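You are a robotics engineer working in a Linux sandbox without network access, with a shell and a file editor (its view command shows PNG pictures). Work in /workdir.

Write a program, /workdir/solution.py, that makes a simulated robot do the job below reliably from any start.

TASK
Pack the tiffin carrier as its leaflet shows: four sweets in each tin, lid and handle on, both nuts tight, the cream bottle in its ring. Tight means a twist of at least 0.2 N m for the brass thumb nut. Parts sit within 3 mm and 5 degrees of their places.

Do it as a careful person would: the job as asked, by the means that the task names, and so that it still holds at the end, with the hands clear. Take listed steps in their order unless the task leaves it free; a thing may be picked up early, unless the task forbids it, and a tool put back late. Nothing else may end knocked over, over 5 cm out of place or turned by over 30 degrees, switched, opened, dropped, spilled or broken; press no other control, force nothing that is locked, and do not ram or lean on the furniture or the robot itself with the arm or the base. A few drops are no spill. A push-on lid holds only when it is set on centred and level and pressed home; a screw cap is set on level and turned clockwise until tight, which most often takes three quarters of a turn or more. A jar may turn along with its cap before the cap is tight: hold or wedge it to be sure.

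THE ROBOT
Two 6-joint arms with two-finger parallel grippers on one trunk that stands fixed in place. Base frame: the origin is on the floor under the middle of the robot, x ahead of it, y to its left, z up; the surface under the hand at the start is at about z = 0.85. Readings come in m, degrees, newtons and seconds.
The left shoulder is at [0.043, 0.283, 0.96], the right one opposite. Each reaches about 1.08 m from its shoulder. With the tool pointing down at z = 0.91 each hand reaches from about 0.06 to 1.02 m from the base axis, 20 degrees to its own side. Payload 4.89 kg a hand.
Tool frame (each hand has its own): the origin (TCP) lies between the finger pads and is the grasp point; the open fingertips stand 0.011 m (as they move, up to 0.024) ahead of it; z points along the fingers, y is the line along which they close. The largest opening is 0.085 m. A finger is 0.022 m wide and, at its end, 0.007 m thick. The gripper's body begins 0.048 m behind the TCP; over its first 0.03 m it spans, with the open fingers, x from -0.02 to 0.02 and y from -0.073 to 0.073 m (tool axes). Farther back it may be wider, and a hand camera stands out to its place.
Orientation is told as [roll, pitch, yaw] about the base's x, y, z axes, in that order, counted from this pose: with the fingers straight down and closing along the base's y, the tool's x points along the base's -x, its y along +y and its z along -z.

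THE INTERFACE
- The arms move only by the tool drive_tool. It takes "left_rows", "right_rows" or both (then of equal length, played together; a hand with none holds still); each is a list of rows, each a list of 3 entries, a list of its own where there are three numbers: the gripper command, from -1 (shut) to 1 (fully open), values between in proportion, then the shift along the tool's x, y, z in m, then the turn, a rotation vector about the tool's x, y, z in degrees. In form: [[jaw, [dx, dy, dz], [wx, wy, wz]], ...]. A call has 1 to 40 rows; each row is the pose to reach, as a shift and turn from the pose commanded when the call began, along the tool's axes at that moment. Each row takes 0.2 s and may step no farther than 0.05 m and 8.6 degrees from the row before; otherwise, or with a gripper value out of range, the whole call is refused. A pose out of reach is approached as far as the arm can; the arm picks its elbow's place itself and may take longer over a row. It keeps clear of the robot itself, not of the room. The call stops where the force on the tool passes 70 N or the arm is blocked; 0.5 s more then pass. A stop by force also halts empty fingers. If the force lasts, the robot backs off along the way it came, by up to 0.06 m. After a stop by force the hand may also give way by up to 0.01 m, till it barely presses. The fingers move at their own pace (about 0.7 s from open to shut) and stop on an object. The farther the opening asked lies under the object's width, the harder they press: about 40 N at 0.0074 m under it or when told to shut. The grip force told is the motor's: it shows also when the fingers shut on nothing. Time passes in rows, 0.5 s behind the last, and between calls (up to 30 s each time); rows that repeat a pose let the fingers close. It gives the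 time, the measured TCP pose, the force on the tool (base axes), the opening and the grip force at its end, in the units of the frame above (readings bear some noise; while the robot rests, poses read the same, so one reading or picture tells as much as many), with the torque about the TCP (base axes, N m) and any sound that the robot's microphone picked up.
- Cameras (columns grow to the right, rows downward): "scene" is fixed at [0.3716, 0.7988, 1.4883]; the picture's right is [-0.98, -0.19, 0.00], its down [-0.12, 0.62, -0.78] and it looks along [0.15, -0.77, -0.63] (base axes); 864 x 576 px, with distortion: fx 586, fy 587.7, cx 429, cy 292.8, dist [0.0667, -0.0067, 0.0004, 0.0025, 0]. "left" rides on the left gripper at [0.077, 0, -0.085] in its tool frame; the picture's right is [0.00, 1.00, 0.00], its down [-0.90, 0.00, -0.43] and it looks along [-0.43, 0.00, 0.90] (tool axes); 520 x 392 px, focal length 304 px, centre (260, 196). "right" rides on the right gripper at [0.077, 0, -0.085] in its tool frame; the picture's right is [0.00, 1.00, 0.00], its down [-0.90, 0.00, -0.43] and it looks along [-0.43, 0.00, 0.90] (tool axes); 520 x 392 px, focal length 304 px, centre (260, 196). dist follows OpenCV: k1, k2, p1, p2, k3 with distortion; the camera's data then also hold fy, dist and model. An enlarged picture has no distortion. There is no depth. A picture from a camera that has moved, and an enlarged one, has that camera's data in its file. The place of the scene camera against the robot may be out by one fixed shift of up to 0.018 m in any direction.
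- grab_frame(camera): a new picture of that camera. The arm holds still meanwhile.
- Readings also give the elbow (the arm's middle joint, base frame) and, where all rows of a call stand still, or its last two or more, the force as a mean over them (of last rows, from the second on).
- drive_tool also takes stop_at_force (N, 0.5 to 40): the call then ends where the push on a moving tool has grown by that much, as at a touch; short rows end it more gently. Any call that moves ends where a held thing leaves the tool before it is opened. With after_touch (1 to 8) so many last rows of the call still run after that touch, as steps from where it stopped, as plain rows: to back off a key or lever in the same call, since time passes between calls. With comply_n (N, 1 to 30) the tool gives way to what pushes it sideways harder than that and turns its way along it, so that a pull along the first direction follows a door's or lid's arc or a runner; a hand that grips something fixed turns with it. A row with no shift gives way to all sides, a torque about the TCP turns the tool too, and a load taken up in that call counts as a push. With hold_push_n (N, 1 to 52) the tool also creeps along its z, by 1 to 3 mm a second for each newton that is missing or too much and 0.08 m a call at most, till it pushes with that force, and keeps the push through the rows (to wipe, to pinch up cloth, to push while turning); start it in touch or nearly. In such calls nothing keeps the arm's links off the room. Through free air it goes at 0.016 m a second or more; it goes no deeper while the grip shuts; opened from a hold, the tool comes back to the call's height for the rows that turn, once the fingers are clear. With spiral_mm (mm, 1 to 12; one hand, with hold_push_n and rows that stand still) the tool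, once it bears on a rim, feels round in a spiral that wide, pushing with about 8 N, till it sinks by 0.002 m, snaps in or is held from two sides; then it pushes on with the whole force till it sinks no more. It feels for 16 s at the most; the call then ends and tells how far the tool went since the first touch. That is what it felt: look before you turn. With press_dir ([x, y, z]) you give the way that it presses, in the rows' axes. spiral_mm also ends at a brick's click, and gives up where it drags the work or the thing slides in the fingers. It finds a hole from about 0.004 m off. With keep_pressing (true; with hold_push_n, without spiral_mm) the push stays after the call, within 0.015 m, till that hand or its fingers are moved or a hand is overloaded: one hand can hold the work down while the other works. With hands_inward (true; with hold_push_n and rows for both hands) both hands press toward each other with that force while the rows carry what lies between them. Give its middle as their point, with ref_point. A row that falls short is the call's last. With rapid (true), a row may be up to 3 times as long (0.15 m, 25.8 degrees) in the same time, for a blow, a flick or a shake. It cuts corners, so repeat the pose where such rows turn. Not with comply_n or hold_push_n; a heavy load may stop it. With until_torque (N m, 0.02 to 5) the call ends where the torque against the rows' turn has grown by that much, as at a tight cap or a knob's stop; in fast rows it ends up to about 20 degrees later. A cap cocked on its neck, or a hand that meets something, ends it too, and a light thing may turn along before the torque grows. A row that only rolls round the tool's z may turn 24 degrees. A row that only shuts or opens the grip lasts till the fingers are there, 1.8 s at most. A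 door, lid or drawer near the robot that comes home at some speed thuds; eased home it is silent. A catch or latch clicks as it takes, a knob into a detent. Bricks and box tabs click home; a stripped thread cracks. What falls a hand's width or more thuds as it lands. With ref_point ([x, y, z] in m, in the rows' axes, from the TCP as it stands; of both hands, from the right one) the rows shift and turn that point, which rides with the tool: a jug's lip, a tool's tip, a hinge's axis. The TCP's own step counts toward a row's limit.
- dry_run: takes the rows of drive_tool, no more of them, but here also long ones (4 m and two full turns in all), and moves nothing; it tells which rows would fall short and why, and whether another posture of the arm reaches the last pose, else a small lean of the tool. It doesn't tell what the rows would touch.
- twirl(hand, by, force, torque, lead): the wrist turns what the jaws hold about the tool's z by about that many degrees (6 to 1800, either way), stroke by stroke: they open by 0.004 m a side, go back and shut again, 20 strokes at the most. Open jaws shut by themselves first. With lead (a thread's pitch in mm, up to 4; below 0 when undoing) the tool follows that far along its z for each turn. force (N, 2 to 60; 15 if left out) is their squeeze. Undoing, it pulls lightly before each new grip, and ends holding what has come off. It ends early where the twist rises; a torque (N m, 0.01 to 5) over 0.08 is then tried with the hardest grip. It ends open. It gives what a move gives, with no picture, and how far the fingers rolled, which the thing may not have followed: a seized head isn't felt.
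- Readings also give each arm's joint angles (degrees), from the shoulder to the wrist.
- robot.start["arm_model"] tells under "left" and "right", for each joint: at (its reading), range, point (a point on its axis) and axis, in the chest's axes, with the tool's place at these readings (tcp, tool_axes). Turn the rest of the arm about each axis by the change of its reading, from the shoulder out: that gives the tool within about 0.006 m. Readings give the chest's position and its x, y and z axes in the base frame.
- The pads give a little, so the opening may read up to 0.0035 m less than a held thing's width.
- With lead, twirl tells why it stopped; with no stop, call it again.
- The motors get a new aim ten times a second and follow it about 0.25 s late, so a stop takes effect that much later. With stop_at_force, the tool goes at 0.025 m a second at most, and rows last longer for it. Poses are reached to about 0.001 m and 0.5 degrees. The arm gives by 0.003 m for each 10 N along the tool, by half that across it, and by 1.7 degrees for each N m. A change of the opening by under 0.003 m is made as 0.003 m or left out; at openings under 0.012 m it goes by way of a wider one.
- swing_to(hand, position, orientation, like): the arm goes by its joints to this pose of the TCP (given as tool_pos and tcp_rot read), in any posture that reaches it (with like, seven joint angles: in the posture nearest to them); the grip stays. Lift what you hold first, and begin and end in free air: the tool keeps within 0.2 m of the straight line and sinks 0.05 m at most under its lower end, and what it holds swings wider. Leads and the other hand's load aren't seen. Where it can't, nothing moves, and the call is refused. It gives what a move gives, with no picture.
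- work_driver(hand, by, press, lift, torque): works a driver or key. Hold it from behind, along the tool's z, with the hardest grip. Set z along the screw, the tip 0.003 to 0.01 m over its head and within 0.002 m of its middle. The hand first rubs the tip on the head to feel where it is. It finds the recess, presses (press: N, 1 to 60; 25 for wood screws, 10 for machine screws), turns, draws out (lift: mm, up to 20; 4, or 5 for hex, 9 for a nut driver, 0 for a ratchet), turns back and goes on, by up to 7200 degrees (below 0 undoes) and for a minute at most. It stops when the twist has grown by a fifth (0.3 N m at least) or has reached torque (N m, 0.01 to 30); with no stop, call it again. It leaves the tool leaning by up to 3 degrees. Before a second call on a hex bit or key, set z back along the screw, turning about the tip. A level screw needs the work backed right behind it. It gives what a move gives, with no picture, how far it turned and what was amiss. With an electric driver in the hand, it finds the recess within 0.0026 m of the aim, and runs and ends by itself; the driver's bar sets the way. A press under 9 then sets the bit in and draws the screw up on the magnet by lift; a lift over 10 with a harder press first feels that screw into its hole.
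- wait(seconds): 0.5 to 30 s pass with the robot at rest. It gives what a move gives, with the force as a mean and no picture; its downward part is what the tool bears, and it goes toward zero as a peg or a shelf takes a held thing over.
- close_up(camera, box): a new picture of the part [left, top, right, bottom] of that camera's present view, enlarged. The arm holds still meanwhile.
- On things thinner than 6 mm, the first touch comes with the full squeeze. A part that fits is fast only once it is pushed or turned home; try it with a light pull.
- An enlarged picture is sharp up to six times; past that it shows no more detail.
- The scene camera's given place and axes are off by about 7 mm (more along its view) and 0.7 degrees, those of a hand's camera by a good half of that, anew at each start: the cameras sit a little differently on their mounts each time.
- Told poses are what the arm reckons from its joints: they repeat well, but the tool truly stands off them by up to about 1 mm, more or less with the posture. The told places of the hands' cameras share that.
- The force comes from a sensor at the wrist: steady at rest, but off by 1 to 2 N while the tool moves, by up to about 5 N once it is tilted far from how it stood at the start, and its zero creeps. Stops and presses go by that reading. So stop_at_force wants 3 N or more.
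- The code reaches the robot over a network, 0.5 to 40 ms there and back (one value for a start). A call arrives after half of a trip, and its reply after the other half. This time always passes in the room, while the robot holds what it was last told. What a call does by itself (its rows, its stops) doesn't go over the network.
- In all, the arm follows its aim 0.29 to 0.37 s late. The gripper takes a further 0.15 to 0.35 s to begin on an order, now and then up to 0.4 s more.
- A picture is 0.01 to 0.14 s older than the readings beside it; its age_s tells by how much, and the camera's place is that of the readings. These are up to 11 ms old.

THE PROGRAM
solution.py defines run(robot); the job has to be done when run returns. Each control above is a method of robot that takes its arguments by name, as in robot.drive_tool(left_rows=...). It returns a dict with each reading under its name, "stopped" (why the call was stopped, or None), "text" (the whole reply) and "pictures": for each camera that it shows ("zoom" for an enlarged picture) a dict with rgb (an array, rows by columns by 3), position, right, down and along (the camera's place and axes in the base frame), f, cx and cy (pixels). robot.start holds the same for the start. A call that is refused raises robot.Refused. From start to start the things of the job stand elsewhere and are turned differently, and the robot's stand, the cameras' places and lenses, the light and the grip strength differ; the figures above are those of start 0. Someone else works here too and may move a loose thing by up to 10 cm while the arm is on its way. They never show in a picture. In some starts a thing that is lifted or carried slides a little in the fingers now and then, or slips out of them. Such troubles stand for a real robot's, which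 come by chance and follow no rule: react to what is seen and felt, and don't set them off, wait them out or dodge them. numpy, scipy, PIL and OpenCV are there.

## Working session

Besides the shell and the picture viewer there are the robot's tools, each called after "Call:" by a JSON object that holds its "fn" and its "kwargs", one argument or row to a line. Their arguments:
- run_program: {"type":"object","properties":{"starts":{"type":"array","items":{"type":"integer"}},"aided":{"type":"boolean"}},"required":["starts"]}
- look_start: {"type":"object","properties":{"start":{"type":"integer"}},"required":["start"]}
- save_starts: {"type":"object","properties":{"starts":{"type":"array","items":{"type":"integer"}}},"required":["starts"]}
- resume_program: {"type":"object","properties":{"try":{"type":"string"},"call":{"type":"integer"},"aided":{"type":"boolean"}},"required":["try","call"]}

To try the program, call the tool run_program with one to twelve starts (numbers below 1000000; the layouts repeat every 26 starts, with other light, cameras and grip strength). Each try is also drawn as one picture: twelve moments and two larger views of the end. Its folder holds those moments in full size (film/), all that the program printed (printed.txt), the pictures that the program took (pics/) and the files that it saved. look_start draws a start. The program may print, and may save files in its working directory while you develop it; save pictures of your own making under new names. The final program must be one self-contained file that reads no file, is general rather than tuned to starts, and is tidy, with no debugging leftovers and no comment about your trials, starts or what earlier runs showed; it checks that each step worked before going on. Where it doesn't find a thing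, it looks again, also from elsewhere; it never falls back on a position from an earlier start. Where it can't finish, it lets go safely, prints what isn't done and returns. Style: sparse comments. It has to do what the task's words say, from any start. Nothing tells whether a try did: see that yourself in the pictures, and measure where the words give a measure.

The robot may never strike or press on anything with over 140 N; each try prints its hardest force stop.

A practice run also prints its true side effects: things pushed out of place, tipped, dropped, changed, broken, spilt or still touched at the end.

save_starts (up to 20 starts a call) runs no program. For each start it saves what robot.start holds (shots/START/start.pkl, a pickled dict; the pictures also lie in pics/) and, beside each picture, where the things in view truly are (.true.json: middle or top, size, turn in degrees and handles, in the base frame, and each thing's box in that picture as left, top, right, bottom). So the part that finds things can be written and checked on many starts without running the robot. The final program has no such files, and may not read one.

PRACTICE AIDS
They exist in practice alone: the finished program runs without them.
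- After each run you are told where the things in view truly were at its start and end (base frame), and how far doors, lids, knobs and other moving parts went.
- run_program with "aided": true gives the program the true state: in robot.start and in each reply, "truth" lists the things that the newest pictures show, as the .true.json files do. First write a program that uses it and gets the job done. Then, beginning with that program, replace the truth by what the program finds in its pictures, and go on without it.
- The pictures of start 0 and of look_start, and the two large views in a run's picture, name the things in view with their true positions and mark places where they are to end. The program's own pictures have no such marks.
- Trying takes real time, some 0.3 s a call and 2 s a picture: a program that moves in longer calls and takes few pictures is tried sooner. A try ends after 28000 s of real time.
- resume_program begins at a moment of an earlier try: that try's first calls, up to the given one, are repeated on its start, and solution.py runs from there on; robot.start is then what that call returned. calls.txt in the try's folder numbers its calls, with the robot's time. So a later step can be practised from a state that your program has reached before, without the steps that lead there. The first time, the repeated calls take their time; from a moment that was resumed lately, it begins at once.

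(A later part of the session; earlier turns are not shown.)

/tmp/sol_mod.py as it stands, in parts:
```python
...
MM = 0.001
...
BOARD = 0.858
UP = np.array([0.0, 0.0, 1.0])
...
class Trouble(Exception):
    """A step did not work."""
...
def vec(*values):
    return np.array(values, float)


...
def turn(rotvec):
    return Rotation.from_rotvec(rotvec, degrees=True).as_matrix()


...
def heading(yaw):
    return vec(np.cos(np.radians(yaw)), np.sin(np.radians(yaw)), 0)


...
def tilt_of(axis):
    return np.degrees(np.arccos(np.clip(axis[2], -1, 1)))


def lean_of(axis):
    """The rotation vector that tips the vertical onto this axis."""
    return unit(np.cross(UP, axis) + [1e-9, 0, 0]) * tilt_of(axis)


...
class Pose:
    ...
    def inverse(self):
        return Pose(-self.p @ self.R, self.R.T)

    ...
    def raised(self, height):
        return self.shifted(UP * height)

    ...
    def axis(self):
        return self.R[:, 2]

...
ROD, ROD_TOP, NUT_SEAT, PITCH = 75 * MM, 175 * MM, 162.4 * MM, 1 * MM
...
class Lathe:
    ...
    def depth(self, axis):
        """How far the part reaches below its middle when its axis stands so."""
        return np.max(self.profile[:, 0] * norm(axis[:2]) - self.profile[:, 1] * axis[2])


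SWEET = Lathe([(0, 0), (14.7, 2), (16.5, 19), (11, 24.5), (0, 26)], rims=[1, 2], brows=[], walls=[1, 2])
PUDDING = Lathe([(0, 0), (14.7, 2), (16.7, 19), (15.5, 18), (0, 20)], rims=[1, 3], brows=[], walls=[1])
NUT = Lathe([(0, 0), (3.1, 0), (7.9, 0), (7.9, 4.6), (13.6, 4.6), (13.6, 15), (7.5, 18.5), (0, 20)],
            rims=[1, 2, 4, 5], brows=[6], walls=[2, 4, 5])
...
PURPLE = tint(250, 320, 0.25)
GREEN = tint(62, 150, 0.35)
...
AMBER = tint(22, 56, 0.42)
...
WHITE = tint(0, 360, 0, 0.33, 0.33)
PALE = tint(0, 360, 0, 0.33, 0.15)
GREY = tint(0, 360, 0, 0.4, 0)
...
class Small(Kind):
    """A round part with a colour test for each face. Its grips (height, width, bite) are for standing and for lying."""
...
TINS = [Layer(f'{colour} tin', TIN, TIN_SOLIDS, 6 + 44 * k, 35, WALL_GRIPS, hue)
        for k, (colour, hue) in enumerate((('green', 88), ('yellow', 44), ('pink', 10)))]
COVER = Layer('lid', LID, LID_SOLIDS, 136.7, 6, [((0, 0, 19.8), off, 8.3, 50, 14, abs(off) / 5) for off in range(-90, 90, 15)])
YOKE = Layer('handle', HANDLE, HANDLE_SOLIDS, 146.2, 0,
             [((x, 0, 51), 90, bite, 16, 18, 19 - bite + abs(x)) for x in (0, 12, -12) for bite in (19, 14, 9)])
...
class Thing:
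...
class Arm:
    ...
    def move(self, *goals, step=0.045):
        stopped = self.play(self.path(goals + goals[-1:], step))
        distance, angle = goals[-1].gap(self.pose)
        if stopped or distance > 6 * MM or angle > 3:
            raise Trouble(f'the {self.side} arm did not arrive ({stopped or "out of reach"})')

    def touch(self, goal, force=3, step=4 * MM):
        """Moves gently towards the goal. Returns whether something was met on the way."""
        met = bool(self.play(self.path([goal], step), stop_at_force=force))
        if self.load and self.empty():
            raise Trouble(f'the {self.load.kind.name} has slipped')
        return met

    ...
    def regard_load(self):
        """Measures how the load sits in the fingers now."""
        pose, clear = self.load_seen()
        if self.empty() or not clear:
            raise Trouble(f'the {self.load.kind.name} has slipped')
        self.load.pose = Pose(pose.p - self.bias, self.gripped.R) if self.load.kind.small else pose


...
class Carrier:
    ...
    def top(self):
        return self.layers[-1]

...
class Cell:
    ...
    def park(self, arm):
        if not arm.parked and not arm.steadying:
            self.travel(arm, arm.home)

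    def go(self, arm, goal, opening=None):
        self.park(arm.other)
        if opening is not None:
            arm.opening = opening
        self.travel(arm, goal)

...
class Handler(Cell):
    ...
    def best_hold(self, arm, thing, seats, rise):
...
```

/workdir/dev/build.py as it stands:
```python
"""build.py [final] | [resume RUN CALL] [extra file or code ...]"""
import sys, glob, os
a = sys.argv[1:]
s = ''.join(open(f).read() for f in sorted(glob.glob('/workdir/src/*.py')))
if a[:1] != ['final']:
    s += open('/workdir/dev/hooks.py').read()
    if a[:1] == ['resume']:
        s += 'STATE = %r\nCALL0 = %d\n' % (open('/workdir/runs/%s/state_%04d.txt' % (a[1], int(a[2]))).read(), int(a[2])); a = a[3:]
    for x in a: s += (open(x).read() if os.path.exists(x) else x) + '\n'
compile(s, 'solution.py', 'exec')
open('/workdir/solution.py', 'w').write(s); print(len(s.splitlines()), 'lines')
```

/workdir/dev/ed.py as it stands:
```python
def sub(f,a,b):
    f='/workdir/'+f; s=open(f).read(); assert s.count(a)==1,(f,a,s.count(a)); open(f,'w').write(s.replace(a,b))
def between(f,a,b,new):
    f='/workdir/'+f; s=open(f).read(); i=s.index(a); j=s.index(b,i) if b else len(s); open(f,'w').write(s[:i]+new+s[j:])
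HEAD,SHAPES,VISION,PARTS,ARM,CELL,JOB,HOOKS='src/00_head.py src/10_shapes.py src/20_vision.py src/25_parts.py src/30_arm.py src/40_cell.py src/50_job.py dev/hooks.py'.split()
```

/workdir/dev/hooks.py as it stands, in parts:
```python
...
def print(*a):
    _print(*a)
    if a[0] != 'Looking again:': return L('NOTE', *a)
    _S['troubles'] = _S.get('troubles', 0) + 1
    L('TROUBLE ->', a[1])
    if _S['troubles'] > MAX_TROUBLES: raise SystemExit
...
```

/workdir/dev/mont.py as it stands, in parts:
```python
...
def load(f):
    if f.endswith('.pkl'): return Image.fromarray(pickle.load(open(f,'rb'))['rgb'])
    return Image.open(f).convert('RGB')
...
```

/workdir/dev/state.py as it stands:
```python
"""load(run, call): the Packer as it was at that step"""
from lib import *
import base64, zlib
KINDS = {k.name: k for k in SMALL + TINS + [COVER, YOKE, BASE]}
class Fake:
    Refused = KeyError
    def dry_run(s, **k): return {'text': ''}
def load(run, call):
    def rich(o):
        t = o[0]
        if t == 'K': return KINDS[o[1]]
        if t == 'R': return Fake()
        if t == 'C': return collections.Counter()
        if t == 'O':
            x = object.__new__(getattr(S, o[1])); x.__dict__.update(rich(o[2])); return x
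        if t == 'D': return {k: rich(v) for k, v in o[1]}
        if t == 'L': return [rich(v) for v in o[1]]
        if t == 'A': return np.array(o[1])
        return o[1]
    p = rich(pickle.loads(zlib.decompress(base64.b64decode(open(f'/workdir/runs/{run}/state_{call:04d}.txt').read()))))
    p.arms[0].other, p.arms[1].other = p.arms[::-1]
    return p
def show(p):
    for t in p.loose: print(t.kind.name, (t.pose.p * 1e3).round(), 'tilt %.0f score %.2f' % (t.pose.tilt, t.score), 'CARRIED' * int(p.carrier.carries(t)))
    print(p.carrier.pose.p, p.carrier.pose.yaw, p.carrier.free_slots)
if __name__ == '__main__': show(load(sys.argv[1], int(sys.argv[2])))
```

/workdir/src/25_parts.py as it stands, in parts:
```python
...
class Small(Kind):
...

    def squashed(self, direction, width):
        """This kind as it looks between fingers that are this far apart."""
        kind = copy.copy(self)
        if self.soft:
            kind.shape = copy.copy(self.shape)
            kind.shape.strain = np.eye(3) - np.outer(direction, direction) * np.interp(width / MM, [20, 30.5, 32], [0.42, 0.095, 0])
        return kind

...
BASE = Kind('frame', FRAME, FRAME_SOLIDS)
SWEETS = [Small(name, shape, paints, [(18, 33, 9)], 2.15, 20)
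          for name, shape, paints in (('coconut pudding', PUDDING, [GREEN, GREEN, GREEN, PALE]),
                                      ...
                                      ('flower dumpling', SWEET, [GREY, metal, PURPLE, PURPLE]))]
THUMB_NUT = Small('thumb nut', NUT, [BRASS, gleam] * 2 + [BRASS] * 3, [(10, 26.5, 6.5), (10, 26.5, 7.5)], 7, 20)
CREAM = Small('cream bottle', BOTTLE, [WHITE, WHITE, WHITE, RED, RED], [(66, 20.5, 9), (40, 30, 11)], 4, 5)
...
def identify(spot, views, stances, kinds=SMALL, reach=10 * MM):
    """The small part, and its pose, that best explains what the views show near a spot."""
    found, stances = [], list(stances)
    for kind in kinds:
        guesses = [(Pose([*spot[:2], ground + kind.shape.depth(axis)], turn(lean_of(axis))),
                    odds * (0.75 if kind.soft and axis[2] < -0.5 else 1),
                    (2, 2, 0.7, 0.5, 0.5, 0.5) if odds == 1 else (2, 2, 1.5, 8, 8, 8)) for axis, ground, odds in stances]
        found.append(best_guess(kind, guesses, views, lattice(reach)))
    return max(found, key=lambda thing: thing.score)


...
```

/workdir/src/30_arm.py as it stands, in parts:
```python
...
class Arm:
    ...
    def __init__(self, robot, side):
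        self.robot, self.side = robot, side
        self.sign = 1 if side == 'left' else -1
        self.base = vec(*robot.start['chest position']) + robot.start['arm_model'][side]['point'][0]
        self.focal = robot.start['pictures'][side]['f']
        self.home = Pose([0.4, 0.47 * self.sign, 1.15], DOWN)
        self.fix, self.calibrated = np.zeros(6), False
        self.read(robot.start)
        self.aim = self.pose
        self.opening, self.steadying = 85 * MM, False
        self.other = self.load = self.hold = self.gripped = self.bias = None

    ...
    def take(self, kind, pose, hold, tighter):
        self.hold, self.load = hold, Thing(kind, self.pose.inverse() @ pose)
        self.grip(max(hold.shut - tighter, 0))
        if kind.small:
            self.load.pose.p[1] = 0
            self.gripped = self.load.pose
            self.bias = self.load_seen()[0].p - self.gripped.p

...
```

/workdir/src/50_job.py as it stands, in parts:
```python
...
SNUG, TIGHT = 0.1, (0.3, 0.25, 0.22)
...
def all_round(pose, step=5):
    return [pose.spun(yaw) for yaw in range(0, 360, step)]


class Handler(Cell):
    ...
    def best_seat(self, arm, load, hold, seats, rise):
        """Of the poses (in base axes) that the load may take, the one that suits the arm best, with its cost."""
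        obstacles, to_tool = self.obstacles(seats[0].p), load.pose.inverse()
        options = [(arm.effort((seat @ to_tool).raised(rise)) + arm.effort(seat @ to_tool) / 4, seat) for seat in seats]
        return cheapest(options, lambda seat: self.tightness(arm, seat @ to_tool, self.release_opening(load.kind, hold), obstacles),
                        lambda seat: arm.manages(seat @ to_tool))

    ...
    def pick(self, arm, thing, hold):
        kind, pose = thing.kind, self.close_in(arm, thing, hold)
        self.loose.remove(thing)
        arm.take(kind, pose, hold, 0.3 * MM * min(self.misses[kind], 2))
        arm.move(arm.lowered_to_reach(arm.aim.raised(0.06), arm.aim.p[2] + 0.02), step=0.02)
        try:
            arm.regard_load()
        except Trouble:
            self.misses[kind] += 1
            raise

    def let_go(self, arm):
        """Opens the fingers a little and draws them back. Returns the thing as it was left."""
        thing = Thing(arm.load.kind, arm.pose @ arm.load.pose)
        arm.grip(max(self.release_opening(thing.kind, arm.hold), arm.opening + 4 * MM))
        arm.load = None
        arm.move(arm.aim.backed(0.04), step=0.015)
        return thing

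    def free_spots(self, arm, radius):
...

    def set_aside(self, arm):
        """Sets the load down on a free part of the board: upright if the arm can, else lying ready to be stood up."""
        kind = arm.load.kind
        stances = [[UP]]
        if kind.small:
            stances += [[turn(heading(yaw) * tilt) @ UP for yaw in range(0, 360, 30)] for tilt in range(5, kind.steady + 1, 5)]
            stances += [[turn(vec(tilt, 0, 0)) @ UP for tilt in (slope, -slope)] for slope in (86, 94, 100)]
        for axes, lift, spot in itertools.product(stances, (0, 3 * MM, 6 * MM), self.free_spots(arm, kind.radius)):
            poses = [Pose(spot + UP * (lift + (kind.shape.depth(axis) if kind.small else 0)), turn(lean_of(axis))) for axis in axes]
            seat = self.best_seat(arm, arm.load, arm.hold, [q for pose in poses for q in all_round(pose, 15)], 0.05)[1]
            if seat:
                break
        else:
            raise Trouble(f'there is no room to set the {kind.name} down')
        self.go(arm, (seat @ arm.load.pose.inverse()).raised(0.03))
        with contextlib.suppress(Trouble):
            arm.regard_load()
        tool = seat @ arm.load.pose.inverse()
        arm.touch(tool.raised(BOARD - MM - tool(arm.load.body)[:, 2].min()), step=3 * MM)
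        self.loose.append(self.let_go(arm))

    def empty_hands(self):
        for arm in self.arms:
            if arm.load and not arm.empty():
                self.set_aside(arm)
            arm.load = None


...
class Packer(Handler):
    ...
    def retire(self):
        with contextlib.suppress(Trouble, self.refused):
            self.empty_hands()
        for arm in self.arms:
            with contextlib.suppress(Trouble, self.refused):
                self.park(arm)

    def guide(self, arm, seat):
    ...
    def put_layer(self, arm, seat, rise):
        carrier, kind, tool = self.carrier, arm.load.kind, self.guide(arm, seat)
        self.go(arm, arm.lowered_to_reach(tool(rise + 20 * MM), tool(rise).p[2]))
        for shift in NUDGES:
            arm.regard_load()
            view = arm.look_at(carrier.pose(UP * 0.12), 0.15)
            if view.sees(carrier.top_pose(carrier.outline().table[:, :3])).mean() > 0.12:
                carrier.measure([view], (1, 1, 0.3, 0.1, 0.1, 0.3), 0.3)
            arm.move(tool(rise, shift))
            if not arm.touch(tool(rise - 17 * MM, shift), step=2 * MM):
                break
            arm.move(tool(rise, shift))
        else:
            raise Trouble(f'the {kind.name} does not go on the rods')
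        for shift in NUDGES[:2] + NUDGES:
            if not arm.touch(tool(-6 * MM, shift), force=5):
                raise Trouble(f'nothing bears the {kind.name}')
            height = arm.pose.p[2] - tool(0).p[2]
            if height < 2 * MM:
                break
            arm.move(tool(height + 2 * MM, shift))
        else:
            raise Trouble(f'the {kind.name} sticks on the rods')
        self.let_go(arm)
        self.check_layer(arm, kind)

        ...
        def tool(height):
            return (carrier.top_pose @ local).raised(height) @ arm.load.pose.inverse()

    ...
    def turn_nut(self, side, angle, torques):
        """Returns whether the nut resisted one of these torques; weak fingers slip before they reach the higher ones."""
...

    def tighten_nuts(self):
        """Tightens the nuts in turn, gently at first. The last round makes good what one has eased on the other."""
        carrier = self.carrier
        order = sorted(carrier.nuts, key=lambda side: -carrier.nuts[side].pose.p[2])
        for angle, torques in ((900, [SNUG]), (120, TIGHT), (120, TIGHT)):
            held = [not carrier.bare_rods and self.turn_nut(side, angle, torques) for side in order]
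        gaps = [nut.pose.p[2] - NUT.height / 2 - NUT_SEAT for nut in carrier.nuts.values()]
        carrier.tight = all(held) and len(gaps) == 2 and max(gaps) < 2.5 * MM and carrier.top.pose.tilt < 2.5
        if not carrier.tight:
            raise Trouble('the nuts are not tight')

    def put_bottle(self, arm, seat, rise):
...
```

```bash
cd /workdir/dev; python3 - <<'EOF'
from ed import *
between(PARTS, "SWEETS = [Small(name", "THUMB_NUT = Small(", """SWEETS = [Small('coconut pudding', PUDDING, [GREEN, GREEN, GREEN, PALE], [(18, 33, 9)], 2.45, 20),
          Small('golden yolk sweet', SWEET, [WHITE, WHITE, AMBER, AMBER], [(18, 33, 9)], 2.05, 20),
          Small('flower dumpling', SWEET, [GREY, metal, PURPLE, PURPLE], [(18, 33, 9)], 2.2, 20)]
""")
sub(JOB, "0.3 * MM * min(self.misses[kind], 2)", "0.25 * MM * min(self.misses[kind], 2)")
sub(PARTS, """    def squashed(self, direction, width):""", """    def odds(self, axis, usual):
        \"\"\"How likely this stance is: a sweet seldom stands on its head, while a nut readily leans on its rim.\"\"\"
        if self.soft and axis[2] < -0.5:
            return 0.75 * usual
        return 1 if self.shape is NUT and 40 < tilt_of(axis) < 50 else usual

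    def squashed(self, direction, width):""")
sub(PARTS, """turn(lean_of(axis))),
                    odds * (0.75 if kind.soft and axis[2] < -0.5 else 1),
""", """turn(lean_of(axis))), kind.odds(axis, odds),
""")
# layers
between(JOB, """            height = arm.pose.p[2] - tool(0).p[2]""", """        self.let_go(arm)
        self.check_layer""", """            if arm.pose.p[2] > tool(2 * MM).p[2]:
                arm.regard_load()
            height = (arm.pose @ arm.load.pose).p[2] - seat.p[2]
            if height < 2 * MM:
                break
            arm.move(tool(height + 2 * MM, shift))
        if height > 10 * MM:
            raise Trouble(f'the {kind.name} sticks on the rods')
""")
# set aside
sub(ARM, "self.other = self.load = self.hold = self.gripped = self.bias = None", "self.other = self.load = self.hold = self.origin = self.gripped = self.bias = None")
sub(ARM, "self.hold, self.load = hold, Thing(kind, self.pose.inverse() @ pose)", "self.hold, self.origin, self.load = hold, pose, Thing(kind, self.pose.inverse() @ pose)")
between(JOB, "    def set_aside(self, arm):", "    def empty_hands", '''    def resting_places(self, arm):
        """Lists of poses for the load: upright on a free spot, else lying ready to be stood up, else as it was found."""
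        kind, stances = arm.load.kind, [[UP]]
        if kind.small:
            stances += [[turn(heading(yaw) * tilt) @ UP for yaw in range(0, 360, 30)] for tilt in range(5, kind.steady + 1, 5)]
            stances += [[turn(vec(tilt, 0, 0)) @ UP for tilt in (slope, -slope)] for slope in (86, 94, 100)]
        for axes, lift, spot in itertools.product(stances, (0, 3 * MM, 6 * MM), self.free_spots(arm, kind.radius)):
            poses = [Pose(spot + UP * (lift + (kind.shape.depth(axis) if kind.small else 0)), turn(lean_of(axis))) for axis in axes]
            yield [q for pose in poses for q in all_round(pose, 15)]
        yield [arm.origin]

    def set_aside(self, arm):
        seats = (self.best_seat(arm, arm.load, arm.hold, poses, 0.05)[1] for poses in self.resting_places(arm))
        seat = next(filter(None, seats), None)
        if seat is None:
            raise Trouble(f'there is no room to set the {arm.load.kind.name} down')
        self.go(arm, (seat @ arm.load.pose.inverse()).raised(0.03))
        with contextlib.suppress(Trouble):
            arm.regard_load()
        self.lower_load(arm, seat @ arm.load.pose.inverse())

    def lower_load(self, arm, tool):
        """Lowers the load, straight through this pose of the tool, until something bears it, and lets go."""
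        bottom = tool(arm.load.body)[:, 2].min()
        arm.touch(tool.raised(min(BOARD - bottom, 0) - MM), step=3 * MM)
        self.loose.append(self.let_go(arm))

''')
sub(JOB, """            with contextlib.suppress(Trouble, self.refused):
                self.park(arm)
""", """            with contextlib.suppress(Trouble, self.refused):
                if arm.load:
                    self.lower_load(arm, arm.aim)
            with contextlib.suppress(Trouble, self.refused):
                self.park(arm)
""")
between(JOB, "    def tighten_nuts(self):", "        if not carrier.tight:\n            raise", '''    def tighten_nuts(self):
        """Tightens the nuts in turn, gently at first, until both have held twice; one may ease the other."""
        carrier, firm = self.carrier, 0
        order = sorted(carrier.nuts, key=lambda side: -carrier.nuts[side].pose.p[2])
        for (angle, torques), side in zip([(1700, [SNUG])] * 2 + [(120, TIGHT)] * 8, itertools.cycle(order)):
            firm = firm + 1 if self.turn_nut(side, angle, torques) and torques is TIGHT else 0
            if firm == 4 or carrier.bare_rods:
                break
        gaps = [nut.pose.p[2] - NUT.height / 2 - NUT_SEAT for nut in carrier.nuts.values()]
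        carrier.tight = firm >= len(gaps) == 2 and max(gaps) < 2.5 * MM and carrier.top.pose.tilt < 2.5
''')
EOF
grep -n -A32 "def put_layer" ../src/50_job.py | tail -20
```

```text
319-            raise Trouble(f'the {kind.name} does not go on the rods')
320-        for shift in NUDGES[:2] + NUDGES:
321-            if not arm.touch(tool(-6 * MM, shift), force=5):
322-                raise Trouble(f'nothing bears the {kind.name}')
323-            if arm.pose.p[2] > tool(2 * MM).p[2]:
324-                arm.regard_load()
325-            height = (arm.pose @ arm.load.pose).p[2] - seat.p[2]
326-            if height < 2 * MM:
327-                break
328-            arm.move(tool(height + 2 * MM, shift))
329-        if height > 10 * MM:
330-            raise Trouble(f'the {kind.name} sticks on the rods')
331-        self.let_go(arm)
332-        self.check_layer(arm, kind)
333-
334-    def check_layer(self, arm, kind):
335-        """Counts a layer as packed if it is seen on its seat, and else as loose."""
336-        carrier, views = self.carrier, self.sight_carrier(arm)
337-        seat = carrier.pose.raised(kind.seat)
338-        pose, share = fit(kind.shape, seat, views, (2, 2, 3, 2, 2, 2), (5, 2.5, 1.2))
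```

```bash
cd /workdir; export OMP_NUM_THREADS=1; cat > dev/t41.py <<'EOF'
from state import *
for run, call in (('035_start179', 128), ('035_start171', None), ('035_start176', None)):
    call = call or int(sorted(glob.glob(f'/workdir/runs/{run}/state_*'))[0][-8:-4])
    p = load(run, call); arm = p.arms[0]
    for kind in TINS[:2] + [COVER, YOKE]:
        thing = [t for t in p.loose if t.kind is kind][0]
        seats = all_round(p.carrier.pose.raised(kind.seat), 180)
        arm = min(p.arms, key=lambda a: p.best_hold(a, thing, seats, 0.15)[0]); hold = p.best_hold(arm, thing, seats, 0.15)[1]
        if not hold: print(run, kind.name, 'no hold'); continue
        p.loose.remove(thing); arm.hold, arm.origin, arm.load = hold, thing.pose, Thing(kind, hold.pose.inverse() @ thing.pose)
        seat = next(filter(None, (p.best_seat(arm, arm.load, arm.hold, poses, 0.05)[1] for poses in p.resting_places(arm))), None)
        print(run, kind.name, len(p.free_spots(arm, kind.radius)), seat and seat.p, seat is thing.pose)
        p.loose.append(thing); arm.load = None
EOF
cd dev; python3 t41.py; cd ..; python3 dev/build.py 'MAX_TROUBLES=7'
```

```text
035_start179 green tin 0 [0.78 0.37 0.86] True
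035_start179 yellow tin 5 [0.69 0.19 0.86] False
035_start179 lid 3 [0.57 0.29 0.86] False
035_start179 handle 0 [ 0.54 -0.13  0.86] True
035_start171 green tin 0 [0.53 0.31 0.86] True
035_start171 yellow tin 3 [0.5  0.13 0.86] False
035_start171 lid 1 [0.37 0.22 0.86] False
035_start171 handle 0 [ 0.34 -0.18  0.86] True
035_start176 green tin 0 [0.67 0.33 0.86] True
035_start176 yellow tin 2 [0.69 0.13 0.86] False
035_start176 lid 0 [0.48 0.32 0.86] True
035_start176 handle 0 [ 0.48 -0.18  0.86] True
2009 lines
```

Call:
{"fn": "run_program", "kwargs": {
  "starts": [179,186,188,190,194,195,199,200]
}}

```text
start 179: the program ran to its end; ended at 1295 s after 1366 calls; force stops 0; side effects: none; picture: runs/036_start179/film.png
truly, at the start (base frame, m): tiffin frame middle [0.691, -0.02, 0.945], turned -90.0 degrees; green tiffin tin middle [0.776, 0.368, 0.882], turned 142.0 degrees; coconut pudding middle [0.709, -0.419, 0.868], turned 163.0 degrees; coconut pudding middle [0.654, -0.397, 0.868], turned 85.0 degrees; coconut pudding middle [0.493, -0.217, 0.868], turned -171.0 degrees; coconut pudding middle [0.563, -0.005, 0.868], turned 80.0 degrees; yellow tiffin tin middle [0.72, 0.155, 0.882], turned 0.0 degrees; golden yolk sweet middle [0.731, -0.363, 0.871], turned 90.0 degrees; golden yolk sweet middle [0.731, -0.297, 0.871], turned 107.0 degrees; golden yolk sweet middle [0.731, -0.231, 0.871], turned 124.0 degrees; golden yolk sweet middle [0.731, -0.165, 0.871], turned 141.0 degrees; pink tiffin tin middle [0.558, -0.335, 0.882], turned -90.0 degrees; flower dumpling middle [0.798, -0.402, 0.871], turned -152.0 degrees; flower dumpling middle [0.795, -0.297, 0.871], turned 107.0 degrees; flower dumpling middle [0.795, -0.231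, 0.871], turned 124.0 degrees; flower dumpling middle [0.831, -0.17, 0.867], turned -82.0 degrees
truly, at the end (base frame, m): tiffin frame middle [0.691, -0.02, 0.945], turned -90.0 degrees; green tiffin tin middle [0.715, -0.019, 0.888], turned 90.0 degrees; yellow tiffin tin middle [0.715, -0.02, 0.932], turned 90.0 degrees; pink tiffin tin middle [0.715, -0.019, 0.976], turned 90.0 degrees; flower dumpling middle [0.74, 0.007, 0.973], turned -54.0 degrees; flower dumpling middle [0.74, -0.043, 0.973], turned 56.0 degrees; flower dumpling middle [0.789, -0.314, 0.873], turned 20.0 degrees; flower dumpling middle [0.832, -0.168, 0.867], turned -80.0 degrees; blue tiffin lid middle [0.52, 0.329, 0.869], turned 128.0 degrees; tiffin handle middle [0.535, -0.13, 0.887], turned -90.0 degrees; little cream bottle middle [0.509, 0.129, 0.895], turned 9.0 degrees; brass thumb nut middle [0.492, 0.047, 0.868], turned -167.0 degrees; tiffin leaflet middle [0.97, -0.045, 0.983], turned -90.0 degrees; long dough board middle [0.655, -0.02, 0.858], turned -90.0 degrees; impulse bag sealer press arm middle [1.05, -0.413, 0.982], turned to -24.0 degrees (shut -24.0, open 0.0); wafer rolls bag middle [0.82, -0.489, 0.863]
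truly, parts that move: impulse bag sealer press arm turns from -24 (shut) to 0 (open) degrees: -24 at the start, -24 to -24 on the way, -24 at the end
Looking again: the coconut pudding has slipped
Looking again: the flower dumpling has slipped
Looking again: the flower dumpling has slipped
Looking again: the flower dumpling has slipped
Looking again: the flower dumpling has slipped
Looking again: the flower dumpling has slipped
Looking again: the flower dumpling has slipped
Looking again: the flower dumpling has slipped

start 186: the program ran to its end; ended at 1584 s after 1707 calls; force stops 0; side effects: none; picture: runs/036_start186/film.png
truly, at the start (base frame, m): tiffin frame middle [0.591, -0.07, 0.945], turned -90.0 degrees; green tiffin tin middle [0.658, 0.329, 0.882], turned -96.0 degrees; coconut pudding middle [0.567, -0.413, 0.868], turned 90.0 degrees; coconut pudding middle [0.58, -0.347, 0.868], turned 2.0 degrees; coconut pudding middle [0.504, -0.191, 0.868], turned -80.0 degrees; coconut pudding middle [0.393, -0.124, 0.868], turned 12.0 degrees; yellow tiffin tin middle [0.62, 0.105, 0.882], turned 0.0 degrees; golden yolk sweet middle [0.625, -0.444, 0.871], turned -67.0 degrees; golden yolk sweet middle [0.693, -0.315, 0.871], turned 14.0 degrees; golden yolk sweet middle [0.631, -0.281, 0.871], turned 124.0 degrees; golden yolk sweet middle [0.732, -0.135, 0.867], turned 76.0 degrees; pink tiffin tin middle [0.423, -0.423, 0.882], turned 69.0 degrees; flower dumpling middle [0.695, -0.413, 0.871], turned 90.0 degrees; flower dumpling middle [0.762, -0.362, 0.863], turned 68.0 degrees; flower dumpling middle [0.619, -0.207, 0.871], turned 107.0 degrees; flower dumpling middle [0.732, -0.207, 0.867], turned -18.0 degrees
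truly, at the end (base frame, m): tiffin frame middle [0.591, -0.07, 0.945], turned -90.0 degrees; green tiffin tin middle [0.616, -0.07, 0.888], turned -90.0 degrees; yellow tiffin tin middle [0.615, -0.07, 0.932], turned 90.0 degrees; blue tiffin lid middle [0.42, 0.251, 0.869], turned -124.0 degrees; tiffin handle middle [0.496, -0.247, 0.887], turned 171.0 degrees; little cream bottle middle [0.43, -0.01, 0.895], turned -17.0 degrees; brass thumb nut middle [0.507, 0.072, 0.868], turned 173.0 degrees; brass thumb nut middle [0.374, 0.033, 0.863], turned 96.0 degrees; long dough board middle [0.555, -0.07, 0.858], turned -90.0 degrees; cookie can lid middle [0.67, 0.6, 0.952], turned 90.0 degrees; empty cookie can middle [0.67, 0.49, 0.9], turned 90.0 degrees; cashew cookie middle [0.67, 0.6, 0.893], turned 90.0 degrees; full cookie can middle [0.67, 0.6, 0.9], turned 90.0 degrees; cashew cookie middle [0.67, 0.6, 0.884], turned 90.0 degrees; cashew cookie middle [0.67, 0.6, 0.875], turned 90.0 degrees; cookie can lid middle [0.665, 0.385, 0.852], turned 90.0 degrees
Looking again: the flower dumpling has slipped
Looking again: the next part was not found where it can be taken
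Looking again: the next part was not found where it can be taken
Looking again: the next part was not found where it can be taken
Looking again: the next part was not found where it can be taken
Looking again: the next part was not found where it can be taken
Looking again: the next part was not found where it can be taken
Looking again: the next part was not found where it can be taken

start 188: the program ran to its end; ended at 808 s after 1007 calls; force stops 0; side effects: none; picture: runs/036_start188/film.png
truly, at the start (base frame, m): tiffin frame middle [0.639, -0.025, 0.945], turned -90.0 degrees; green tiffin tin middle [0.734, 0.325, 0.882], turned -8.0 degrees; coconut pudding middle [0.642, -0.371, 0.868], turned -21.0 degrees; coconut pudding middle [0.619, -0.295, 0.868], turned 80.0 degrees; coconut pudding middle [0.544, -0.218, 0.868], turned -159.0 degrees; coconut pudding middle [0.428, -0.154, 0.865], turned 149.0 degrees; yellow tiffin tin middle [0.668, 0.15, 0.882], turned 0.0 degrees; golden yolk sweet middle [0.619, -0.23, 0.871], turned -151.0 degrees; golden yolk sweet middle [0.819, -0.3, 0.863], turned -147.0 degrees; golden yolk sweet middle [0.678, -0.236, 0.871], turned 124.0 degrees; golden yolk sweet middle [0.662, -0.172, 0.871], turned -173.0 degrees; pink tiffin tin middle [0.505, -0.34, 0.882], turned -90.0 degrees; flower dumpling middle [0.745, -0.404, 0.871], turned 13.0 degrees; flower dumpling middle [0.742, -0.302, 0.871], turned 107.0 degrees; flower dumpling middle [0.742, -0.236, 0.871], turned 124.0 degrees; flower dumpling middle [0.78, -0.126, 0.867], turned 117.0 degrees
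truly, at the end (base frame, m): tiffin frame middle [0.639, -0.025, 0.945], turned -90.0 degrees; green tiffin tin middle [0.664, -0.025, 0.888], turned -90.0 degrees; coconut pudding middle [0.641, -0.375, 0.868], turned -25.0 degrees; coconut pudding middle [0.428, -0.154, 0.865], turned 149.0 degrees; yellow tiffin tin middle [0.668, 0.15, 0.882], turned 0.0 degrees; golden yolk sweet middle [0.619, -0.23, 0.871], turned -151.0 degrees; golden yolk sweet middle [0.678, -0.236, 0.871], turned 124.0 degrees; pink tiffin tin middle [0.505, -0.34, 0.882], turned -90.0 degrees; flower dumpling middle [0.745, -0.404, 0.871], turned 13.0 degrees; flower dumpling middle [0.742, -0.302, 0.871], turned 107.0 degrees; flower dumpling middle [0.742, -0.236, 0.871], turned 124.0 degrees; blue tiffin lid middle [0.488, 0.35, 0.869], turned -69.0 degrees; tiffin handle middle [0.483, -0.135, 0.887], turned -90.0 degrees; little cream bottle middle [0.455, 0.147, 0.895], turned 55.0 degrees; brass thumb nut middle [0.478, 0.09, 0.868], turned -30.0 degrees; brass thumb nut middle [0.543, 0.116, 0.868], turned 54.0 degrees
Looking again: the coconut pudding has slipped
Looking again: the coconut pudding has slipped
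Looking again: the coconut pudding has slipped
Looking again: the coconut pudding has slipped
Looking again: the coconut pudding has slipped
Looking again: the coconut pudding has slipped
Looking again: the coconut pudding has slipped
Looking again: the coconut pudding has slipped

start 190: the program ran to its end; ended at 1596 s after 974 calls; force stops 0; side effects: none; picture: runs/036_start190/film.png
truly, at the start (base frame, m): tiffin frame middle [0.541, -0.02, 0.945], turned -90.0 degrees; green tiffin tin middle [0.577, 0.334, 0.882], turned 112.0 degrees; coconut pudding middle [0.511, -0.315, 0.868], turned 76.0 degrees; coconut pudding middle [0.531, -0.428, 0.865], turned 43.0 degrees; coconut pudding middle [0.33, -0.159, 0.865], turned 44.0 degrees; coconut pudding middle [0.439, -0.173, 0.868], turned 85.0 degrees; yellow tiffin tin middle [0.57, 0.155, 0.882], turned 0.0 degrees; golden yolk sweet middle [0.581, -0.363, 0.871], turned 90.0 degrees; golden yolk sweet middle [0.581, -0.297, 0.871], turned 107.0 degrees; golden yolk sweet middle [0.585, -0.151, 0.871], turned -122.0 degrees; golden yolk sweet middle [0.664, -0.098, 0.871], turned -51.0 degrees; pink tiffin tin middle [0.408, -0.335, 0.882], turned -90.0 degrees; flower dumpling middle [0.645, -0.363, 0.871], turned 90.0 degrees; flower dumpling middle [0.72, -0.316, 0.863], turned 106.0 degrees; flower dumpling middle [0.552, -0.228, 0.871], turned -164.0 degrees; flower dumpling middle [0.645, -0.165, 0.871], turned 141.0 degrees
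truly, at the end (base frame, m): tiffin frame middle [0.54, -0.021, 0.945], turned -91.0 degrees; green tiffin tin middle [0.564, -0.022, 0.888], turned 89.0 degrees; yellow tiffin tin middle [0.564, -0.021, 0.932], turned -91.0 degrees; pink tiffin tin middle [0.565, -0.021, 0.976], turned 89.0 degrees; blue tiffin lid middle [0.565, -0.021, 1.004], turned -91.0 degrees; tiffin handle middle [0.565, -0.021, 1.033], turned -91.0 degrees; little cream bottle middle [0.472, -0.02, 0.901], turned -171.0 degrees; brass thumb nut middle [0.565, 0.053, 1.03], turned 133.0 degrees; brass thumb nut middle [0.562, -0.096, 1.03], turned 78.0 degrees; empty cookie can middle [0.62, 0.54, 0.9], turned 90.0 degrees; cookie can lid middle [0.615, 0.435, 0.852], turned 90.0 degrees; cashew cookie middle [0.62, 0.65, 0.893], turned 90.0 degrees; full cookie can middle [0.62, 0.65, 0.9], turned 90.0 degrees; cashew cookie middle [0.62, 0.65, 0.884], turned 90.0 degrees; wafer rolls bag middle [0.669, -0.489, 0.863]; cashew cookie middle [0.62, 0.65, 0.875], turned 90.0 degrees
The carrier is packed.

start 194: the program ran to its end; ended at 1713 s after 1181 calls; force stops 0; side effects: none; picture: runs/036_start194/film.png
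truly, at the start (base frame, m): tiffin frame middle [0.541, -0.02, 0.945], turned -90.0 degrees; green tiffin tin middle [0.616, 0.366, 0.882], turned -104.0 degrees; coconut pudding middle [0.555, -0.432, 0.864], turned 170.0 degrees; coconut pudding middle [0.495, -0.252, 0.868], turned 118.0 degrees; coconut pudding middle [0.368, -0.225, 0.868], turned -110.0 degrees; coconut pudding middle [0.517, -0.165, 0.868], turned 141.0 degrees; yellow tiffin tin middle [0.57, 0.155, 0.882], turned 0.0 degrees; golden yolk sweet middle [0.59, -0.375, 0.871], turned 159.0 degrees; golden yolk sweet middle [0.581, -0.297, 0.871], turned 107.0 degrees; golden yolk sweet middle [0.581, -0.231, 0.871], turned 124.0 degrees; golden yolk sweet middle [0.581, -0.165, 0.871], turned 141.0 degrees; pink tiffin tin middle [0.394, -0.389, 0.882], turned 75.0 degrees; flower dumpling middle [0.66, -0.399, 0.871], turned -48.0 degrees; flower dumpling middle [0.645, -0.297, 0.871], turned 107.0 degrees; flower dumpling middle [0.651, -0.244, 0.871], turned 96.0 degrees; flower dumpling middle [0.681, -0.135, 0.867], turned 70.0 degrees
truly, at the end (base frame, m): tiffin frame middle [0.539, -0.019, 0.945], turned -91.0 degrees; green tiffin tin middle [0.564, -0.02, 0.888], turned -91.0 degrees; yellow tiffin tin middle [0.564, -0.019, 0.932], turned -91.0 degrees; golden yolk sweet middle [0.539, 0.006, 0.929], turned 117.0 degrees; golden yolk sweet middle [0.588, 0.004, 0.929], turned 143.0 degrees; pink tiffin tin middle [0.564, -0.019, 0.976], turned -91.0 degrees; blue tiffin lid middle [0.563, -0.02, 1.004], turned 89.0 degrees; tiffin handle middle [0.563, -0.019, 1.033], turned -91.0 degrees; little cream bottle middle [0.47, -0.019, 0.901], turned 147.0 degrees; brass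 thumb nut middle [0.564, 0.056, 1.03], turned 39.0 degrees; brass thumb nut middle [0.562, -0.094, 1.03], turned 87.0 degrees; cookie can lid middle [0.62, 0.65, 0.952], turned 90.0 degrees; empty cookie can middle [0.62, 0.54, 0.9], turned 90.0 degrees; cookie can lid middle [0.615, 0.435, 0.852], turned 90.0 degrees; full cookie can middle [0.62, 0.65, 0.9], turned 90.0 degrees; cashew cookie middle [0.62, 0.65, 0.884], turned 90.0 degrees
Looking again: the coconut pudding has slipped
Looking again: the right arm did not arrive (stopped in row 5 (right hand): the held thing left the tool; the commanded pose is now the measured one)
The carrier is packed.

start 195: the program ran to its end; ended at 1744 s after 1255 calls; force stops 0; side effects: none; picture: runs/036_start195/film.png
truly, at the start (base frame, m): tiffin frame middle [0.541, 0.08, 0.945], turned -90.0 degrees; green tiffin tin middle [0.58, 0.41, 0.882], turned 0.0 degrees; coconut pudding middle [0.542, -0.332, 0.864], turned -171.0 degrees; coconut pudding middle [0.517, -0.197, 0.868], turned 107.0 degrees; coconut pudding middle [0.517, -0.131, 0.868], turned 124.0 degrees; coconut pudding middle [0.328, 0.01, 0.864], turned -166.0 degrees; yellow tiffin tin middle [0.57, 0.255, 0.882], turned 0.0 degrees; golden yolk sweet middle [0.651, -0.285, 0.871], turned 99.0 degrees; golden yolk sweet middle [0.581, -0.197, 0.871], turned 107.0 degrees; golden yolk sweet middle [0.581, -0.131, 0.871], turned 124.0 degrees; golden yolk sweet middle [0.581, -0.065, 0.871], turned 141.0 degrees; pink tiffin tin middle [0.398, -0.306, 0.882], turned -73.0 degrees; flower dumpling middle [0.522, -0.27, 0.871], turned 59.0 degrees; flower dumpling middle [0.709, -0.22, 0.863], turned -129.0 degrees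; flower dumpling middle [0.638, -0.106, 0.871], turned 19.0 degrees; flower dumpling middle [0.684, -0.024, 0.867], turned -86.0 degrees
truly, at the end (base frame, m): tiffin frame middle [0.542, 0.081, 0.945], turned -91.0 degrees; green tiffin tin middle [0.566, 0.081, 0.888], turned -91.0 degrees; yellow tiffin tin middle [0.566, 0.081, 0.932], turned -91.0 degrees; pink tiffin tin middle [0.567, 0.081, 0.976], turned 89.0 degrees; flower dumpling middle [0.591, 0.056, 0.973], turned -140.0 degrees; blue tiffin lid middle [0.567, 0.08, 1.004], turned -91.0 degrees; tiffin handle middle [0.567, 0.08, 1.033], turned 89.0 degrees; little cream bottle middle [0.475, 0.081, 0.901], turned -65.0 degrees; brass thumb nut middle [0.567, 0.156, 1.03], turned 54.0 degrees; brass thumb nut middle [0.566, 0.006, 1.03], turned -38.0 degrees; cookie can lid middle [0.615, 0.535, 0.852], turned 90.0 degrees; empty cookie can middle [0.62, 0.64, 0.9], turned 90.0 degrees; wafer rolls bag middle [0.669, -0.389, 0.863]; full cookie can middle [0.62, 0.75, 0.9], turned 90.0 degrees; cashew cookie middle [0.62, 0.75, 0.875], turned 90.0 degrees
Looking again: the green tin is no longer there
Looking again: the right arm did not arrive (stopped in row 1 (right hand): the held thing left the tool; the commanded pose is now the measured one)
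The carrier is packed.

start 199: the program ran to its end; ended at 2252 s after 1563 calls; force stops 0; side effects: none; picture: runs/036_start199/film.png
truly, at the start (base frame, m): tiffin frame middle [0.541, -0.12, 0.945], turned -90.0 degrees; green tiffin tin middle [0.609, 0.272, 0.882], turned -165.0 degrees; coconut pudding middle [0.503, -0.48, 0.868], turned 165.0 degrees; coconut pudding middle [0.444, -0.294, 0.868], turned 96.0 degrees; coconut pudding middle [0.377, -0.261, 0.868], turned -84.0 degrees; coconut pudding middle [0.507, -0.262, 0.868], turned 74.0 degrees; yellow tiffin tin middle [0.57, 0.055, 0.882], turned 0.0 degrees; golden yolk sweet middle [0.581, -0.463, 0.871], turned 90.0 degrees; golden yolk sweet middle [0.581, -0.397, 0.871], turned 107.0 degrees; golden yolk sweet middle [0.58, -0.316, 0.871], turned -141.0 degrees; golden yolk sweet middle [0.578, -0.25, 0.871], turned -85.0 degrees; pink tiffin tin middle [0.408, -0.435, 0.882], turned -90.0 degrees; flower dumpling middle [0.645, -0.463, 0.871], turned 90.0 degrees; flower dumpling middle [0.719, -0.411, 0.863], turned 113.0 degrees; flower dumpling middle [0.667, -0.352, 0.871], turned 72.0 degrees; flower dumpling middle [0.663, -0.212, 0.871], turned 178.0 degrees
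truly, at the end (base frame, m): tiffin frame middle [0.54, -0.12, 0.945], turned -92.0 degrees; green tiffin tin middle [0.565, -0.121, 0.888], turned 89.0 degrees; yellow tiffin tin middle [0.564, -0.12, 0.932], turned 89.0 degrees; pink tiffin tin middle [0.564, -0.121, 0.976], turned 88.0 degrees; blue tiffin lid middle [0.565, -0.12, 1.004], turned 88.0 degrees; tiffin handle middle [0.565, -0.121, 1.033], turned -92.0 degrees; little cream bottle middle [0.473, -0.119, 0.901], turned -104.0 degrees; brass thumb nut middle [0.562, -0.196, 1.03], turned -148.0 degrees; cookie can lid middle [0.62, 0.55, 0.952], turned 90.0 degrees; empty cookie can middle [0.62, 0.44, 0.9], turned 90.0 degrees; cashew cookie middle [0.62, 0.55, 0.893], turned 90.0 degrees; full cookie can middle [0.62, 0.55, 0.9], turned 90.0 degrees; cashew cookie middle [0.62, 0.55, 0.884], turned 90.0 degrees; cashew cookie middle [0.62, 0.55, 0.875], turned 90.0 degrees; cashew cookie middle [0.62, 0.55, 0.866], turned 90.0 degrees; cashew cookie middle [0.62, 0.55, 0.857], turned 90.0 degrees
Looking again: the flower dumpling is no longer there
Looking again: the right arm did not arrive (stopped in row 4 (right hand): the held thing left the tool; the commanded pose is now the measured one)
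Looking again: the right arm did not arrive (stopped in row 13 (right hand): the held thing left the tool; the commanded pose is now the measured one)
The carrier is packed.

start 200: the program ran to its end; ended at 1636 s after 1167 calls; force stops 0; side effects: none; picture: runs/036_start200/film.png
truly, at the start (base frame, m): tiffin frame middle [0.545, -0.12, 0.945], turned -91.0 degrees; green tiffin tin middle [0.629, 0.277, 0.882], turned -96.0 degrees; coconut pudding middle [0.521, -0.389, 0.868], turned -25.0 degrees; coconut pudding middle [0.553, -0.517, 0.868], turned -162.0 degrees; coconut pudding middle [0.518, -0.331, 0.868], turned 123.0 degrees; coconut pudding middle [0.519, -0.265, 0.868], turned 140.0 degrees; yellow tiffin tin middle [0.577, 0.055, 0.882], turned -1.0 degrees; golden yolk sweet middle [0.58, -0.464, 0.871], turned 89.0 degrees; golden yolk sweet middle [0.64, -0.407, 0.871], turned 52.0 degrees; golden yolk sweet middle [0.582, -0.332, 0.871], turned 123.0 degrees; golden yolk sweet middle [0.583, -0.266, 0.871], turned 140.0 degrees; pink tiffin tin middle [0.407, -0.433, 0.882], turned -91.0 degrees; flower dumpling middle [0.644, -0.465, 0.871], turned 89.0 degrees; flower dumpling middle [0.718, -0.375, 0.863], turned 25.0 degrees; flower dumpling middle [0.645, -0.307, 0.871], turned 50.0 degrees; flower dumpling middle [0.669, -0.223, 0.871], turned -38.0 degrees
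truly, at the end (base frame, m): tiffin frame middle [0.546, -0.119, 0.945], turned -91.0 degrees; green tiffin tin middle [0.57, -0.12, 0.888], turned -91.0 degrees; coconut pudding middle [0.593, -0.145, 0.882], turned 126.0 degrees; coconut pudding middle [0.595, -0.097, 0.882], turned -179.0 degrees; yellow tiffin tin middle [0.57, -0.12, 0.932], turned 89.0 degrees; pink tiffin tin middle [0.57, -0.12, 0.976], turned 89.0 degrees; blue tiffin lid middle [0.571, -0.121, 1.004], turned -91.0 degrees; tiffin handle middle [0.571, -0.12, 1.033], turned -91.0 degrees; little cream bottle middle [0.479, -0.118, 0.901], turned -41.0 degrees; brass thumb nut middle [0.572, -0.045, 1.03], turned 43.0 degrees; brass thumb nut middle [0.569, -0.195, 1.03], turned -29.0 degrees; cookie can lid middle [0.62, 0.55, 0.952], turned 90.0 degrees; empty cookie can middle [0.62, 0.44, 0.9], turned 90.0 degrees; cashew cookie middle [0.62, 0.55, 0.893], turned 90.0 degrees; full cookie can middle [0.62, 0.55, 0.9], turned 90.0 degrees; cashew cookie middle [0.62, 0.55, 0.884], turned 90.0 degrees
Looking again: the coconut pudding is no longer there
Looking again: the coconut pudding has slipped
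The carrier is packed.
```

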